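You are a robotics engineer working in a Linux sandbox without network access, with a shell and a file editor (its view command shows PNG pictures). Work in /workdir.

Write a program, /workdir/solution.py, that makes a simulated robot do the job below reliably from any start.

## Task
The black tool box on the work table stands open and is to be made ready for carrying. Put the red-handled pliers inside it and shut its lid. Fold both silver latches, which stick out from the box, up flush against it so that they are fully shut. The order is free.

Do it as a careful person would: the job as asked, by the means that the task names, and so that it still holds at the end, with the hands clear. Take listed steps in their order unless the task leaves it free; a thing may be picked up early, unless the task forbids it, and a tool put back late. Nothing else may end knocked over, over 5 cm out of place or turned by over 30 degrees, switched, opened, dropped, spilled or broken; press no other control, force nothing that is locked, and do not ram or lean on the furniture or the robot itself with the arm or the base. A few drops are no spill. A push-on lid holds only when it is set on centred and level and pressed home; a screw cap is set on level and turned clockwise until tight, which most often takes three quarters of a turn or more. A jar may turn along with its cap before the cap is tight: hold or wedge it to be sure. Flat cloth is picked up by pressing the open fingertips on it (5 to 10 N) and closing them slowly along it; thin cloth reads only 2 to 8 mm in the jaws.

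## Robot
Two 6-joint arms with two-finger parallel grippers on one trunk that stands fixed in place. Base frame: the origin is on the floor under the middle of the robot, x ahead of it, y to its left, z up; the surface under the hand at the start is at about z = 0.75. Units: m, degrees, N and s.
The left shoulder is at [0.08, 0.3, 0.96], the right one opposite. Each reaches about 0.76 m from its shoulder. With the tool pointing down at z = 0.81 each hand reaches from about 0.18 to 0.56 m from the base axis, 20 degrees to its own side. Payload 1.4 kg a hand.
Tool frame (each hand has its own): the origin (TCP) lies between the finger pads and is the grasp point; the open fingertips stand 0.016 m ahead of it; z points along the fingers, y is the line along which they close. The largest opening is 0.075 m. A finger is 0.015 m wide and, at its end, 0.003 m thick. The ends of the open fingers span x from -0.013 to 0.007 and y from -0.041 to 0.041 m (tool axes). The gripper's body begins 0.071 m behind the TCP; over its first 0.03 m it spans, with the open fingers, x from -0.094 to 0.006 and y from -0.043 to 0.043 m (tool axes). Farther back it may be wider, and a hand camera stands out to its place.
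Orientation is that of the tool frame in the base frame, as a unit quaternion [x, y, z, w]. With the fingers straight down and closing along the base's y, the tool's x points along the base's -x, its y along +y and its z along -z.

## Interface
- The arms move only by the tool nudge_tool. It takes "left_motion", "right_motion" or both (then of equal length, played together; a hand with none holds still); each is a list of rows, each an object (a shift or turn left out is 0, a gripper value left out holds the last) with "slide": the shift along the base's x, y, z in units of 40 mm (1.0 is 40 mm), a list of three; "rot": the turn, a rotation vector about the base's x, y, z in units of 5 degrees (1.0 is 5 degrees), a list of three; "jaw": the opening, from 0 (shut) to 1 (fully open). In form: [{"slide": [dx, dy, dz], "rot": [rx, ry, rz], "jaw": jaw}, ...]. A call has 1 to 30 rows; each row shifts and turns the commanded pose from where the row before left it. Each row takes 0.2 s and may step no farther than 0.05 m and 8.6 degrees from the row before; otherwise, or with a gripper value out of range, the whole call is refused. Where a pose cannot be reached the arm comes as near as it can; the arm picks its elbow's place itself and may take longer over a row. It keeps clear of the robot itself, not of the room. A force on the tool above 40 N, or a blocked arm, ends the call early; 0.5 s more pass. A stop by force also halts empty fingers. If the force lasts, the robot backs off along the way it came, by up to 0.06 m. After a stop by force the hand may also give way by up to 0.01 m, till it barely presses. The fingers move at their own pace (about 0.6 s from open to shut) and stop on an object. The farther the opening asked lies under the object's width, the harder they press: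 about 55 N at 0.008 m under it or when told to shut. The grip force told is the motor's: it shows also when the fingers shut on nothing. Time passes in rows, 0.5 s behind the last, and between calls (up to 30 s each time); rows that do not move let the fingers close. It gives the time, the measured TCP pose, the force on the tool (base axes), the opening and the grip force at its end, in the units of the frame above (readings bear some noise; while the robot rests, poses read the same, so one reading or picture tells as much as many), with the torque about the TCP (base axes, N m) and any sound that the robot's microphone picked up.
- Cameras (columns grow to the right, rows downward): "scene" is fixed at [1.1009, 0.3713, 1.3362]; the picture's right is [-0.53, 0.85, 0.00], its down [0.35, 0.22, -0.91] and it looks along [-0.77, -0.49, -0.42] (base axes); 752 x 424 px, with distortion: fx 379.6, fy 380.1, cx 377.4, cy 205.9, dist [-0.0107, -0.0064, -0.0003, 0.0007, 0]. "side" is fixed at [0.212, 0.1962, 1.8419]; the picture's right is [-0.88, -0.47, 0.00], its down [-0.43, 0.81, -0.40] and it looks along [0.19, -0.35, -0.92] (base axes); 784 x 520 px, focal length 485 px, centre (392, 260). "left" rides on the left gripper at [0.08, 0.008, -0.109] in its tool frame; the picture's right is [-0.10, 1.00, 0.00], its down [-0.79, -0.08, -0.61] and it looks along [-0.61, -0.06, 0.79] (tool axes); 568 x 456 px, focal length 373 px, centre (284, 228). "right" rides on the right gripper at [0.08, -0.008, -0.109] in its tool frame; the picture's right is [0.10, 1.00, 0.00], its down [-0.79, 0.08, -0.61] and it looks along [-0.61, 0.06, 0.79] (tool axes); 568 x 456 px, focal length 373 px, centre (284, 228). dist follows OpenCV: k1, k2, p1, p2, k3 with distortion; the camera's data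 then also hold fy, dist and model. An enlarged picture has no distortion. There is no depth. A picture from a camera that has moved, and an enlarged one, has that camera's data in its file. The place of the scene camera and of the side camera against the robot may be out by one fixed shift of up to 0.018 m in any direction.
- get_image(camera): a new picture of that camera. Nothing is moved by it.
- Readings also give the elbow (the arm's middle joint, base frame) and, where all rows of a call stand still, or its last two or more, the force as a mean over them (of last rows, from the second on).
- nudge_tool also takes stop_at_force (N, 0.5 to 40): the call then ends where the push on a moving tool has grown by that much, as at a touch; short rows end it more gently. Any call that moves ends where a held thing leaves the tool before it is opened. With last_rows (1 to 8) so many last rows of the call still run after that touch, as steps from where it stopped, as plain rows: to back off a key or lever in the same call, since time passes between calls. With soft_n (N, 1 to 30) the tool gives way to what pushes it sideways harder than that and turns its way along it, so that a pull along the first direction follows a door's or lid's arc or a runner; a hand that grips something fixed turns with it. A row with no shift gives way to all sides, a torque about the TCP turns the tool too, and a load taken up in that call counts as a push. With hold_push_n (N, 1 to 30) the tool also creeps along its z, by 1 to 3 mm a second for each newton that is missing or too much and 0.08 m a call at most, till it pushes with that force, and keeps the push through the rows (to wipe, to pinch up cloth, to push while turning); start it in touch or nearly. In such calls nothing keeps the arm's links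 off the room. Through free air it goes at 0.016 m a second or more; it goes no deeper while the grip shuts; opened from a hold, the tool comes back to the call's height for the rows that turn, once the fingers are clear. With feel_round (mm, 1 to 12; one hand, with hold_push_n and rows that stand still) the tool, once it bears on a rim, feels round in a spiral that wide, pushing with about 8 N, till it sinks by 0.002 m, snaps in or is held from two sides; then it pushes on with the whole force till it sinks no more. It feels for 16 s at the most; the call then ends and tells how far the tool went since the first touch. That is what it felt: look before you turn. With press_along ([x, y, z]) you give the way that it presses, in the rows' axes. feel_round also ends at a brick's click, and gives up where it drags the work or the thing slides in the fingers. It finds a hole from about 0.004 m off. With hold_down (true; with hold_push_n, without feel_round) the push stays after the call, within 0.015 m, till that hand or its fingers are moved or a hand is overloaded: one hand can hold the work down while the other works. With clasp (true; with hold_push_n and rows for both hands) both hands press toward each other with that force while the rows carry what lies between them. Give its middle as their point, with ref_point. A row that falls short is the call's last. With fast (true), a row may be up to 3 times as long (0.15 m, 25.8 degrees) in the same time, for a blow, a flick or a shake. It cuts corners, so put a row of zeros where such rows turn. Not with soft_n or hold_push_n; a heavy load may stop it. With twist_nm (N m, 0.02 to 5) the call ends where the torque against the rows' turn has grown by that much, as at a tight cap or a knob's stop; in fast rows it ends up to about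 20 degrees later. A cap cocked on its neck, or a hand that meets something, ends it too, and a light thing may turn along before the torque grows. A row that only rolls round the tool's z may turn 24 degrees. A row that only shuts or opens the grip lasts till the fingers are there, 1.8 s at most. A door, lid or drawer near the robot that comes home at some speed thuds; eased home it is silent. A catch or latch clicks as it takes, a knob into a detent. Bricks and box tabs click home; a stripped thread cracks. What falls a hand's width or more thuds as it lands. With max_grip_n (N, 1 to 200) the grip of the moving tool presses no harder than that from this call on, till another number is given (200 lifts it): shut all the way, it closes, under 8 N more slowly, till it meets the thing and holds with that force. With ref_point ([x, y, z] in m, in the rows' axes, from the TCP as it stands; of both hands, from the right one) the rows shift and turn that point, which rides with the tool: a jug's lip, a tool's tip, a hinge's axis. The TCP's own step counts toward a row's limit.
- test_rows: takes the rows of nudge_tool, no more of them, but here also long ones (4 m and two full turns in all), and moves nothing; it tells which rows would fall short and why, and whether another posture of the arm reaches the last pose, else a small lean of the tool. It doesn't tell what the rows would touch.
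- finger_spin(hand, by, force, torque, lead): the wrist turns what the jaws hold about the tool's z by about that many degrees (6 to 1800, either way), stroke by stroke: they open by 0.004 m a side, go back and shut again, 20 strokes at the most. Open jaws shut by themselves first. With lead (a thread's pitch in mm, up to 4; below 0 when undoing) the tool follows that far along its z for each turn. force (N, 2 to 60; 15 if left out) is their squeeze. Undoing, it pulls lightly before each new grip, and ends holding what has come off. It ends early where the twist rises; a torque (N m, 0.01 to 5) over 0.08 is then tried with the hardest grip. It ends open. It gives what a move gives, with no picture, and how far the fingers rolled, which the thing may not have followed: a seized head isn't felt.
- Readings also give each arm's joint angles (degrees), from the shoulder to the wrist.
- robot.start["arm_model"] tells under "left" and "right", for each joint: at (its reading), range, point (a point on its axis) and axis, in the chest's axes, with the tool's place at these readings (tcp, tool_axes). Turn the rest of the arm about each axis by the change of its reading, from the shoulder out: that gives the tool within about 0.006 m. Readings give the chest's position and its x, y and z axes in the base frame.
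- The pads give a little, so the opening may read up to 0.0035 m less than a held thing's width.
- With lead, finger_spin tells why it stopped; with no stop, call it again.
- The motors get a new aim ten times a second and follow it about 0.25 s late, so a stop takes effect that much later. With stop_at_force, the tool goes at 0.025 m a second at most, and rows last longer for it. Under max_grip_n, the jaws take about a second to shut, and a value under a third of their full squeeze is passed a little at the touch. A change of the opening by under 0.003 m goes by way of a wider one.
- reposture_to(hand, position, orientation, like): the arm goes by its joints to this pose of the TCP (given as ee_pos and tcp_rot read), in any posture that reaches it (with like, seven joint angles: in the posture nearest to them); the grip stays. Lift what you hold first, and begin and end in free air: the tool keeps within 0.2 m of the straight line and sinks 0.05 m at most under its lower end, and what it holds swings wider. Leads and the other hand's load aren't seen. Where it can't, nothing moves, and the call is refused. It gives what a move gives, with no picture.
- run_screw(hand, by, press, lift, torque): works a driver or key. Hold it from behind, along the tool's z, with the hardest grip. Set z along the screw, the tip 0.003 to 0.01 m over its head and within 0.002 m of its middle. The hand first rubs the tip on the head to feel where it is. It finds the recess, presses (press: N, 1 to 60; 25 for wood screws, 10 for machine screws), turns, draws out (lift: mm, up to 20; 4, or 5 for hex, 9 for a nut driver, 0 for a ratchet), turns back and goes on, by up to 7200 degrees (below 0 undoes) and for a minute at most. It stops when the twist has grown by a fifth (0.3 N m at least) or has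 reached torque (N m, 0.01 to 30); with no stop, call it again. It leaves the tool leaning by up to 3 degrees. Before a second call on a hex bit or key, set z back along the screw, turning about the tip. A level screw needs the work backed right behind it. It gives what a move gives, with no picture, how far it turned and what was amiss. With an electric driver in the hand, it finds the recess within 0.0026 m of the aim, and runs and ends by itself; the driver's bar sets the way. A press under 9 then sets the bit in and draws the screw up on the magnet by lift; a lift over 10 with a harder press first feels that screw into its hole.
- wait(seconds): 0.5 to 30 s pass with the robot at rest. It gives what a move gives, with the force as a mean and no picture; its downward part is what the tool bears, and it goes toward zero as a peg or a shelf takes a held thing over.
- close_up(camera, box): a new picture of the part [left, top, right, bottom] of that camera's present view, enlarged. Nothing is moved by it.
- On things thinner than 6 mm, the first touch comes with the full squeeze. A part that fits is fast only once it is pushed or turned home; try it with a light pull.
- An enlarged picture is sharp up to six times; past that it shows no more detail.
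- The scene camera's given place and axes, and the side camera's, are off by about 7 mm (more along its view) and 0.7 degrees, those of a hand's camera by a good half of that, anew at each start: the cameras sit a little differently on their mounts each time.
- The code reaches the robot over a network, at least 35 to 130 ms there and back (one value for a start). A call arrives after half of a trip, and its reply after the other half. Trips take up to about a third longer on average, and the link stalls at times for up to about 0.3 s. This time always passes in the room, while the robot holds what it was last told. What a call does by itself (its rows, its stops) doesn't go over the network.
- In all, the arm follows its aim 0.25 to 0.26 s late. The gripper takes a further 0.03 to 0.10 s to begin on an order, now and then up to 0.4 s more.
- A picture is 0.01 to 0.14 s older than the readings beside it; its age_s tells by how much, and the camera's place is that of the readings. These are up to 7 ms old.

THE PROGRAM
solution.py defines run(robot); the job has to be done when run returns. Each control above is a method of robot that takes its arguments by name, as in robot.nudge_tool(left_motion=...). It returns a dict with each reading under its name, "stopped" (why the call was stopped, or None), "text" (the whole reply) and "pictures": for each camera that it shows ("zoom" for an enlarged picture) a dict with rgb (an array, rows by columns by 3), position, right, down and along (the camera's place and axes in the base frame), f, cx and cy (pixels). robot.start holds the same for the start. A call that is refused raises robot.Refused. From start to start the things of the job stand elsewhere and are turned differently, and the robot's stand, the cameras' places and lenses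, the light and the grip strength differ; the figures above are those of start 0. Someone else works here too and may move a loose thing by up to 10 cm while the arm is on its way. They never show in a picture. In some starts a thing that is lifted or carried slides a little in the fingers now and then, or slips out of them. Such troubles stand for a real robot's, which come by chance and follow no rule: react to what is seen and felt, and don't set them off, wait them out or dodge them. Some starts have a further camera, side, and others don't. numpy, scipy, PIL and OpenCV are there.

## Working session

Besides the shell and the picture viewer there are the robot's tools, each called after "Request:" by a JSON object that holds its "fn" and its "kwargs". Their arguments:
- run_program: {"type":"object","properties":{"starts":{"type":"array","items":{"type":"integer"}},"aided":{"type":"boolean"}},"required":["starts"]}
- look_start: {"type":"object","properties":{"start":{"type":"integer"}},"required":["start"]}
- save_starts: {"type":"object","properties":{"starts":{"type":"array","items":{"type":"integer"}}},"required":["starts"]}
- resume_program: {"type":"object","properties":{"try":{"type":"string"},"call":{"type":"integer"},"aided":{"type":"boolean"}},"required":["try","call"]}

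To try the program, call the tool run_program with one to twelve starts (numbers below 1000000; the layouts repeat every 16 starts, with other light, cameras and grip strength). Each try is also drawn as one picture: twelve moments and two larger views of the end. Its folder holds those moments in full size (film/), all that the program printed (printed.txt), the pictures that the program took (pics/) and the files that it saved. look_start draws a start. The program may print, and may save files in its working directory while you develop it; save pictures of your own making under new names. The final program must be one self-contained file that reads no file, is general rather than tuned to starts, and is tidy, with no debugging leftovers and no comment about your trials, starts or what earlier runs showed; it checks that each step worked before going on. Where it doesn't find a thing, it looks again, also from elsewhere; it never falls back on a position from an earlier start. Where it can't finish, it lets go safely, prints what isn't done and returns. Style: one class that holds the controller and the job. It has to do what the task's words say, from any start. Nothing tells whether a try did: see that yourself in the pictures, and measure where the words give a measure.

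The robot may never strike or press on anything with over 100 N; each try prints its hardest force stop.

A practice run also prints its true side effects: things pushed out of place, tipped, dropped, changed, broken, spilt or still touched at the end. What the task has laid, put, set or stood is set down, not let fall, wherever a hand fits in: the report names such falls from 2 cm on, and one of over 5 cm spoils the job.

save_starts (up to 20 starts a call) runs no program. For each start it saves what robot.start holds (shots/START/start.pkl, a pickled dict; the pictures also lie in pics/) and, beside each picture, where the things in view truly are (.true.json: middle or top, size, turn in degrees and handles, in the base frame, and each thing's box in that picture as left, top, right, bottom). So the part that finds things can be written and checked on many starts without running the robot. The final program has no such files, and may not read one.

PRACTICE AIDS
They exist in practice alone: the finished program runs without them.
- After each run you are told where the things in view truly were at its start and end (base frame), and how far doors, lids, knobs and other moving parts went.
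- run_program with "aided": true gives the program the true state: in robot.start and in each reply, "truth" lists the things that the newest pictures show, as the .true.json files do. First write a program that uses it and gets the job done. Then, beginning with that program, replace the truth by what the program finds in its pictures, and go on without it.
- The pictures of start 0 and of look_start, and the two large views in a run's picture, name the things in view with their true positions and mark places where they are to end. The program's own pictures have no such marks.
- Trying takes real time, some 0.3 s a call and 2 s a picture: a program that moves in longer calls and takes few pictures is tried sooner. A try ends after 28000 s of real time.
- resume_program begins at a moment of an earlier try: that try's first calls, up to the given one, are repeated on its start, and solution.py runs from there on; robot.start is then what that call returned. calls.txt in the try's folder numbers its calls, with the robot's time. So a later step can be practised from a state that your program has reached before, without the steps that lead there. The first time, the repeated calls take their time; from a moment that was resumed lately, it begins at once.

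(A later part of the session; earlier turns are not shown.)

View /workdir/v/a.jpg

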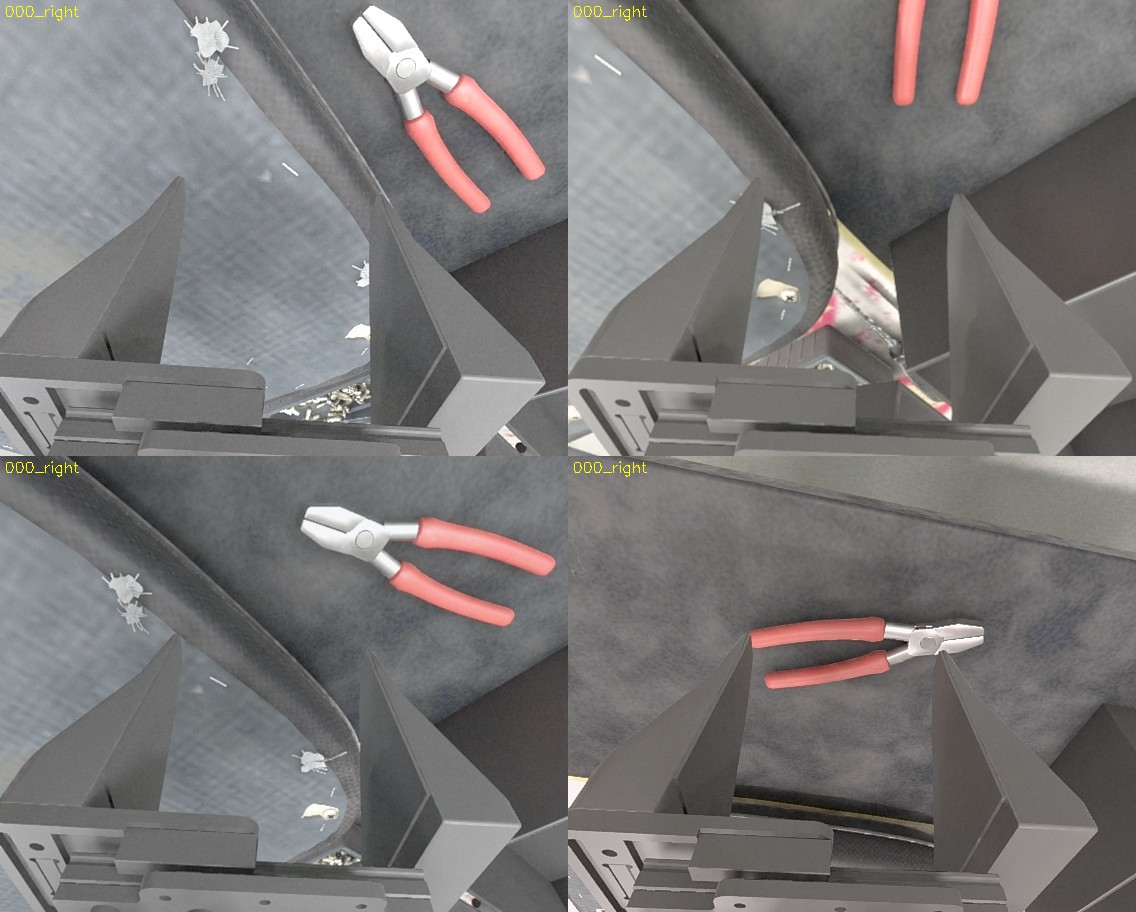

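View /workdir/v/b.jpg

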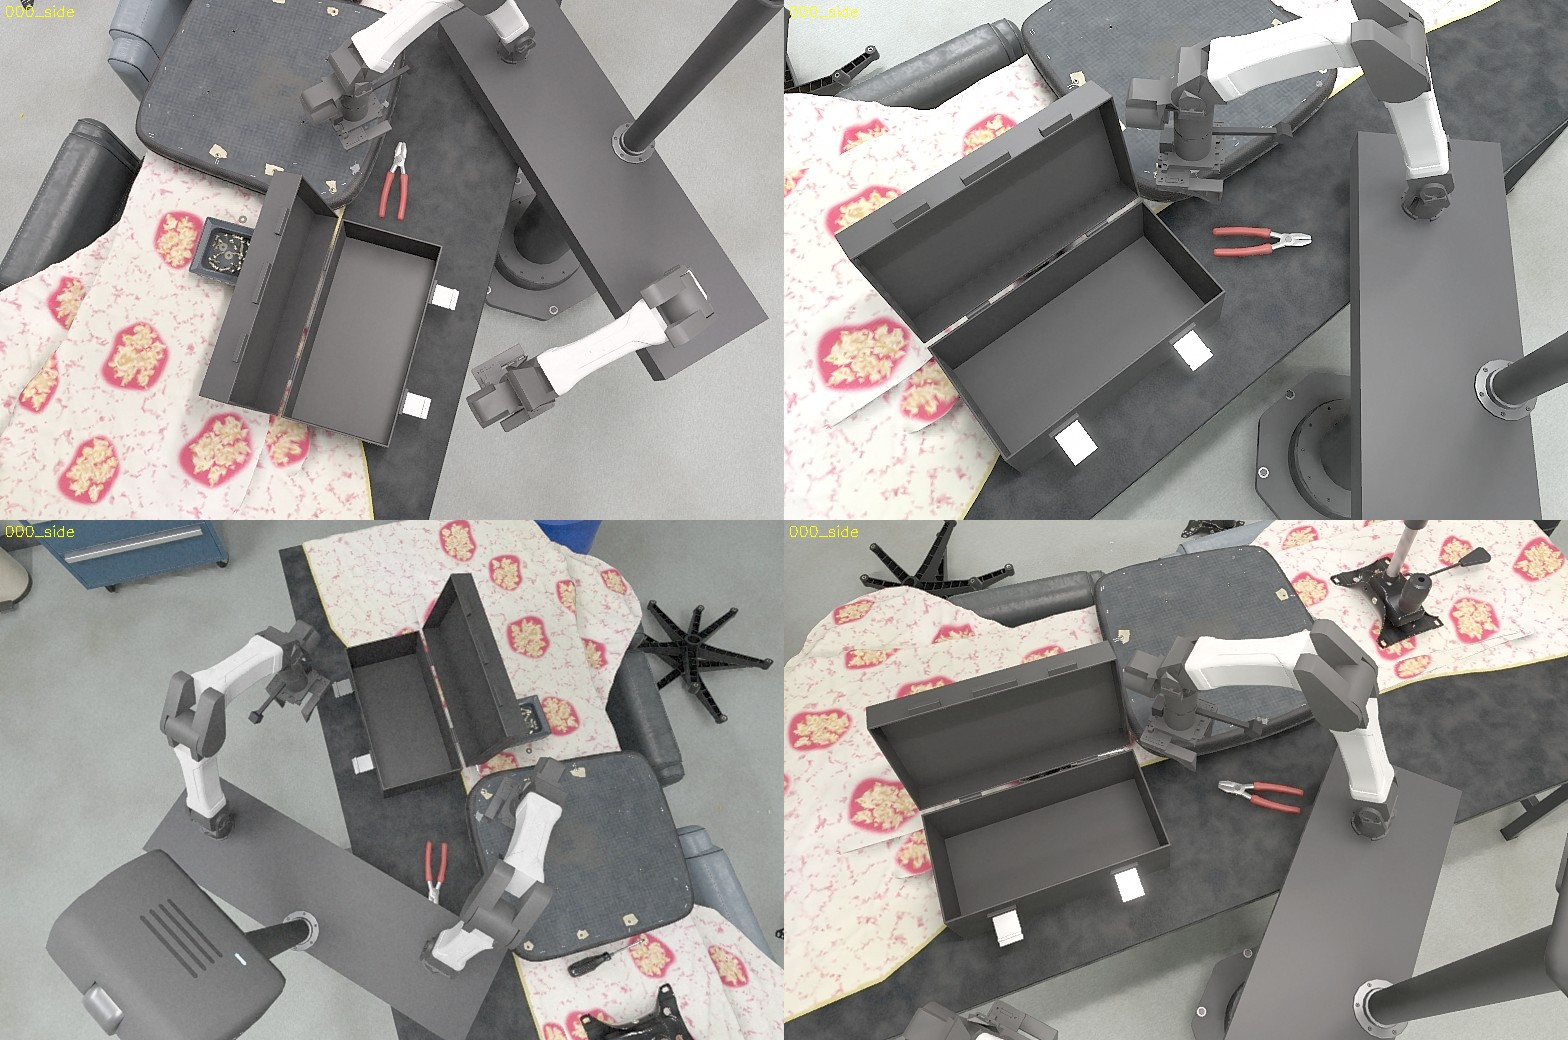

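```bash
cd /workdir; cut -c1-210 runs/004_start1/printed.txt | tail -95
```

```text
right t 12.6 at [ 0.5496 -0.224   1.0428] err mm [ 5.4 -7.  -2.9] deg [ 0.2  0.5 -1.9] F [4.7, -2.6, -0.5] w 0.0749 q [-5.9, 13.4, 0.0, 122.2, -46.8, 40.7, -0.8]
90
       [('tool box lid', 100.4), ('left catch', 100.0), ('right catch', 100.0), ('tool box', [0.585, 0.035, 0.819])]
right t 13.9 at [ 0.5284 -0.2022  1.0482] err mm [ 6.1 -8.4 -0.7] deg [ 0.3  0.4 -1.8] F [5.4, -2.6, -1.3] w 0.0749 q [-1.8, 7.4, 0.0, 128.6, -47.2, 44.7, -10.8]
80
       [('tool box lid', 90.6), ('left catch', 100.0), ('right catch', 100.0), ('tool box', [0.585, 0.035, 0.819])]
right t 15.3 at [ 0.5043 -0.1768  1.0488] err mm [ 3.8 -6.4  2.3] deg [ 0.2 -0.  -1.5] F [3.3, -2.1, 0.7] w 0.0749 q [3.6, 1.9, 0.0, 135.4, -48.7, 49.7, -21.1]
70
       [('tool box lid', 79.3), ('left catch', 100.0), ('right catch', 100.0), ('tool box', [0.585, 0.035, 0.819])]
right t 16.7 at [ 0.4829 -0.1537  1.0425] err mm [ 3.6 -6.2  4.1] deg [ 0.3 -0.8 -1.6] F [1.4, -3.3, -2.8] w 0.0749 q [9.5, -1.3, 0.0, 142.0, -52.6, 55.7, -31.5]
60
       [('tool box lid', 69.0), ('left catch', 100.0), ('right catch', 100.0), ('tool box', [0.585, 0.035, 0.819])]
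right t 18.0 at [ 0.4635 -0.1332  1.0313] err mm [ 4.  -7.3  6.4] deg [ 0.3 -0.9 -1.4] F [-0.7, -2.2, 1.9] w 0.0749 q [15.6, -2.3, 0.0, 147.6, -57.2, 61.8, -42.0]
50
       [('tool box lid', 59.2), ('left catch', 100.0), ('right catch', 100.0), ('tool box', [0.585, 0.035, 0.819])]
right t 19.4 at [ 0.4418 -0.1104  1.0132] err mm [ 0.2 -4.3  6.8] deg [ 0.6 -0.8 -0.9] F [-2.8, -2.2, 2.1] w 0.0749 q [22.4, -0.2, 0.0, 153.3, -65.1, 68.1, -52.0]
40
       [('tool box lid', 47.7), ('left catch', 100.0), ('right catch', 100.0), ('tool box', [0.585, 0.035, 0.819])]
right t 20.8 at [ 0.422  -0.0854  0.9676] err mm [ -4.3   3.5 -15.7] deg [-1.1  4.   1.4] F [0.4, 0.8, 1.0] w 0.0749 q [28.6, 7.5, 0.0, 156.9, -71.3, 71.9, -61.5]
30
       [('tool box lid', 22.7), ('left catch', 100.0), ('right catch', 100.0), ('tool box', [0.585, 0.035, 0.819])]
   room 1.672152687692837 [ 33.19035668  14.53157621 159.92318583 -86.32784731 -11.80351027
 -66.71671829]
   room -1.788572424220188 [ 34.29826759  17.67078504 160.2518916  -89.78857242 -10.69618902
 -69.25356914]
right t 22.1 at [ 0.4098 -0.0725  0.935 ] err mm [ -3.9   2.5 -21.3] deg [-2.2  4.9  1.2] F [1.7, 1.2, 2.4] w 0.0749 q [33.4, 18.6, 0.0, 159.2, -83.3, 76.8, -71.9]
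20
       [('tool box lid', 10.8), ('left catch', 100.0), ('right catch', 100.0), ('tool box', [0.585, 0.035, 0.819])]
   room -12.200886491047525 [  37.10842528   28.04267512  160.30722902 -100.20088649   -7.88750886
  -76.84590555]
   room -15.538608577859145 [  37.86234987   31.68547466  160.00535946 -103.53860858   -7.13397696
  -79.37044668]
   !! None ['right hand out of reach, approached as far as the arm can: row 1 (row 1: joint 4 at its end (1 is at the shoulder); short by 0.007 m and 2.0 degrees)']
right t 22.9 at [ 0.4099 -0.0727  0.9323] err mm [ 5.5 -8.   6. ] deg [ 4.3 12.   0.3] F [2.2, 0.8, -2.6] w 0.0749 q [33.8, 19.1, 0.0, 159.2, -83.4, 77.9, -72.3]
10
       [('tool box lid', 9.9), ('left catch', 100.0), ('right catch', 100.0), ('tool box', [0.585, 0.035, 0.819])]
   room -18.11454926020253 [  38.39660525   34.61958221  159.64926602 -106.11454926   -6.59999907
  -81.38778797]
   room -20.58803678730747 [  38.86854156   37.5504774   159.19355294 -108.58803679   -6.12830737
  -83.40307528]
   room -21.78175524600766 [  39.08088073   39.00922426  158.92924521 -109.78175525   -5.91607812
  -84.40994459]
   !! None ['right hand out of reach, approached as far as the arm can: row 1 (row 1: joint 4 at its end (1 is at the shoulder); short by 0.005 m and 1.0 degrees)']
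right t 23.8 at [ 0.4088 -0.0712  0.9324] err mm [  7.7 -10.1  21.7] deg [ 6.8 14.9  0.5] F [-0.8, -0.9, 3.0] w 0.0749 q [34.2, 19.2, 0.0, 159.2, -83.5, 77.9, -73.4]
       [('tool box lid', 9.8), ('left catch', 100.0), ('right catch', 100.0), ('tool box', [0.585, 0.035, 0.819])]
   room -38.77832019255956 [  37.42597742   44.87247859  170.05625078 -126.77832019   -7.57012228
  -84.35625265]
   !! None ['right hand out of reach, approached as far as the arm can: row 4 (row 4: joint 4 at its end (1 is at the shoulder); short by 0.006 m and 1.0 degrees)', 'heard: thud']
right t 25.1 at [ 0.4027 -0.0792  0.9533] err mm [39.9 19.1 44.5] deg [ 8.9 11.4  0.2] F [0.8, 1.5, -2.4] w 0.0749 q [33.8, 16.7, 0.0, 161.8, -87.5, 78.3, -73.7]
       [('tool box lid', -0.0), ('left catch', 100.0), ('right catch', 100.0), ('tool box', [0.585, 0.035, 0.819])]
right t 26.6 at [ 0.405  -0.1349  1.0815] err mm [38.9 14.2 41.1] deg [ 8.5 10.9 -0.2] F [-0.7, 0.9, -3.5] w 0.0749 q [20.6, -25.7, 0.0, 151.2, -34.5, 65.5, -64.3]
left t 27.8 at [0.381  0.3167 0.9751] err mm [ 1.  -3.3 -4.9] deg [-0.2  0.8  0.1] F [-2.1, -2.3, -3.4] w 0.0 q [-2.7, 21.6, 0.0, 80.1, 79.2, 89.8, -2.6]
left t 33.4 at [0.5026 0.2533 0.9315] err mm [ 1.1  3.  -4. ] deg [-0.1  0.8  0.7] F [3.2, 0.0, -0.1] w 0.0 q [-1.7, 13.6, 0.0, 147.8, -49.8, 55.5, -110.0]
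left t 34.6 at [0.5073 0.2491 0.8325] err mm [-3.   2.9  1.7] deg [0.  0.  0.2] F [-2.4, 0.1, 3.7] w 0.0 q [-1.1, 43.0, 0.0, 145.9, -78.1, 55.6, -109.9]
left t 36.2 at [0.5432 0.2136 0.8299] err mm [-2.   2.6  0.1] deg [0.3 0.  0.1] F [-3.7, 2.2, 4.4] w 0.0 q [5.2, 45.5, 0.0, 136.8, -72.8, 61.6, -107.6]
       [('tool box lid', -0.0), ('left catch', 100.0), ('right catch', 100.0), ('tool box', [0.585, 0.034, 0.819])]
left t 37.4 at [0.5423 0.2133 0.8333] err mm [ -2.5   2.7 -11. ] deg [0.6 1.2 0.3] F [2.2, 0.8, -4.3] w 0.0 q [5.4, 43.4, 0.0, 137.2, -69.8, 61.9, -107.6]
-0.14 0.065
       [('tool box lid', -0.0), ('left catch', 96.9), ('right catch', 100.0), ('tool box', [0.585, 0.034, 0.819])]
left t 38.6 at [0.5403 0.2148 0.8421] err mm [ -4.2   4.6 -16.6] deg [0.6 2.4 0.7] F [1.2, 1.0, -4.6] w 0.0 q [5.4, 39.9, 0.0, 138.1, -66.1, 62.4, -107.5]
-0.14 0.08
       [('tool box lid', -0.0), ('left catch', 87.4), ('right catch', 100.0), ('tool box', [0.585, 0.034, 0.819])]
left t 39.7 at [0.5416 0.2147 0.8652] err mm [-1.2  3.5 -7.9] deg [0.4 0.8 0.7] F [2.2, 0.5, -4.3] w 0.0 q [5.4, 35.7, 0.0, 138.8, -64.3, 62.3, -107.4]
-0.142 0.095
       [('tool box lid', -0.0), ('left catch', 62.7), ('right catch', 100.0), ('tool box', [0.585, 0.034, 0.819])]
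left t 41.0 at [0.5426 0.2138 0.8806] err mm [ 0.1  3.  -6.9] deg [0.4 0.6 0.6] F [1.9, 0.9, -3.1] w 0.0 q [5.4, 32.1, 0.0, 138.9, -61.0, 62.3, -107.4]
-0.142 0.11
       [('tool box lid', -0.0), ('left catch', 44.2), ('right catch', 100.0), ('tool box', [0.585, 0.034, 0.819])]
left t 41.9 at [0.5423 0.2118 0.8897] err mm [-1.5  2.6 -7.4] deg [0.5 0.7 0.5] F [2.0, 0.9, -3.8] w 0.0 q [5.7, 30.0, 0.0, 138.9, -58.8, 62.3, -107.4]
-0.14 0.12
       [('tool box lid', -0.0), ('left catch', 34.9), ('right catch', 100.0), ('tool box', [0.585, 0.034, 0.819])]
left t 43.0 at [0.5435 0.2086 0.8921] err mm [-3.8  3.1 -9.7] deg [0.5 0.9 0.4] F [-1.2, 0.5, -2.8] w 0.0 q [6.1, 29.3, 0.0, 138.4, -57.4, 62.6, -107.3]
-0.135 0.125
       [('tool box lid', -0.0), ('left catch', 29.6), ('right catch', 100.0), ('tool box', [0.585, 0.034, 0.819])]
left t 43.9 at [0.5477 0.2044 0.8956] err mm [-3.   2.5 -8.1] deg [0.5 0.8 0.1] F [-1.2, 1.3, -5.5] w 0.0 q [6.8, 29.2, 0.0, 137.3, -56.4, 63.1, -107.2]
-0.13 0.127
       [('tool box lid', -0.0), ('left catch', 19.9), ('right catch', 100.0), ('tool box', [0.585, 0.034, 0.819])]
   !! None ['heard: click']
left t 45.1 at [0.5516 0.2002 0.8992] err mm [-2.7  1.9 -5.4] deg [0.2 0.4 0.3] F [-3.6, -0.1, 0.2] w 0.0 q [7.3, 29.2, 0.0, 136.3, -56.0, 63.6, -106.6]
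-0.125 0.128
       [('tool box lid', -0.0), ('left catch', 0.1), ('right catch', 100.0), ('tool box', [0.585, 0.034, 0.819])]
left t 45.8 at [0.556  0.1953 0.9048] err mm [-1.8  0.5  0.2] deg [ 0.  -0.3  0. ] F [-2.0, 1.3, -0.9] w 0.0 q [7.9, 29.2, 0.0, 135.2, -55.8, 63.9, -106.3]
-0.12 0.128
       [('tool box lid', -0.0), ('left catch', -0.0), ('right catch', 100.0), ('tool box', [0.585, 0.034, 0.819])]
left t 46.7 at [0.5568 0.1955 0.9042] err mm [-4.5  4.2 -0.3] deg [ 0.  -0.   0.3] F [-7.5, 2.6, 2.2] w 0.0 q [8.0, 29.3, 0.0, 134.9, -55.3, 64.3, -106.2]
-0.115 0.128
       [('tool box lid', -0.0), ('left catch', -0.0), ('right catch', 100.0), ('tool box', [0.586, 0.034, 0.819])]
left t 47.4 at [0.5605 0.1951 0.9039] err mm [-4.3  7.4 -0.6] deg [0.2 0.3 0.9] F [-9.0, 2.6, 3.0] w 0.0 q [8.3, 29.5, 0.0, 134.0, -54.4, 65.1, -105.9]
-0.11 0.128
       [('tool box lid', -0.0), ('left catch', -0.0), ('right catch', 100.0), ('tool box', [0.587, 0.034, 0.819])]
left t 48.4 at [0.5646 0.1947 0.9035] err mm [-3.7 10.5 -0.9] deg [0.3 0.4 1.5] F [-8.5, 5.0, 1.9] w 0.0 q [8.6, 30.0, 0.0, 133.0, -53.8, 66.0, -105.8]
-0.105 0.128
       [('tool box lid', -0.0), ('left catch', -0.0), ('right catch', 100.0), ('tool box', [0.589, 0.033, 0.819])]
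left t 49.9 at [0.5104 0.2432 0.8995] err mm [ 1.7 -0.9 -5.6] deg [-0.3  1.1  0.4] F [2.9, -1.1, -4.6] w 0.0 q [0.1, 23.2, 0.0, 146.9, -58.8, 56.9, -108.9]
       [('tool box lid', -0.0), ('left catch', 0.0), ('right catch', 100.0), ('tool box', [0.589, 0.033, 0.819])]
```

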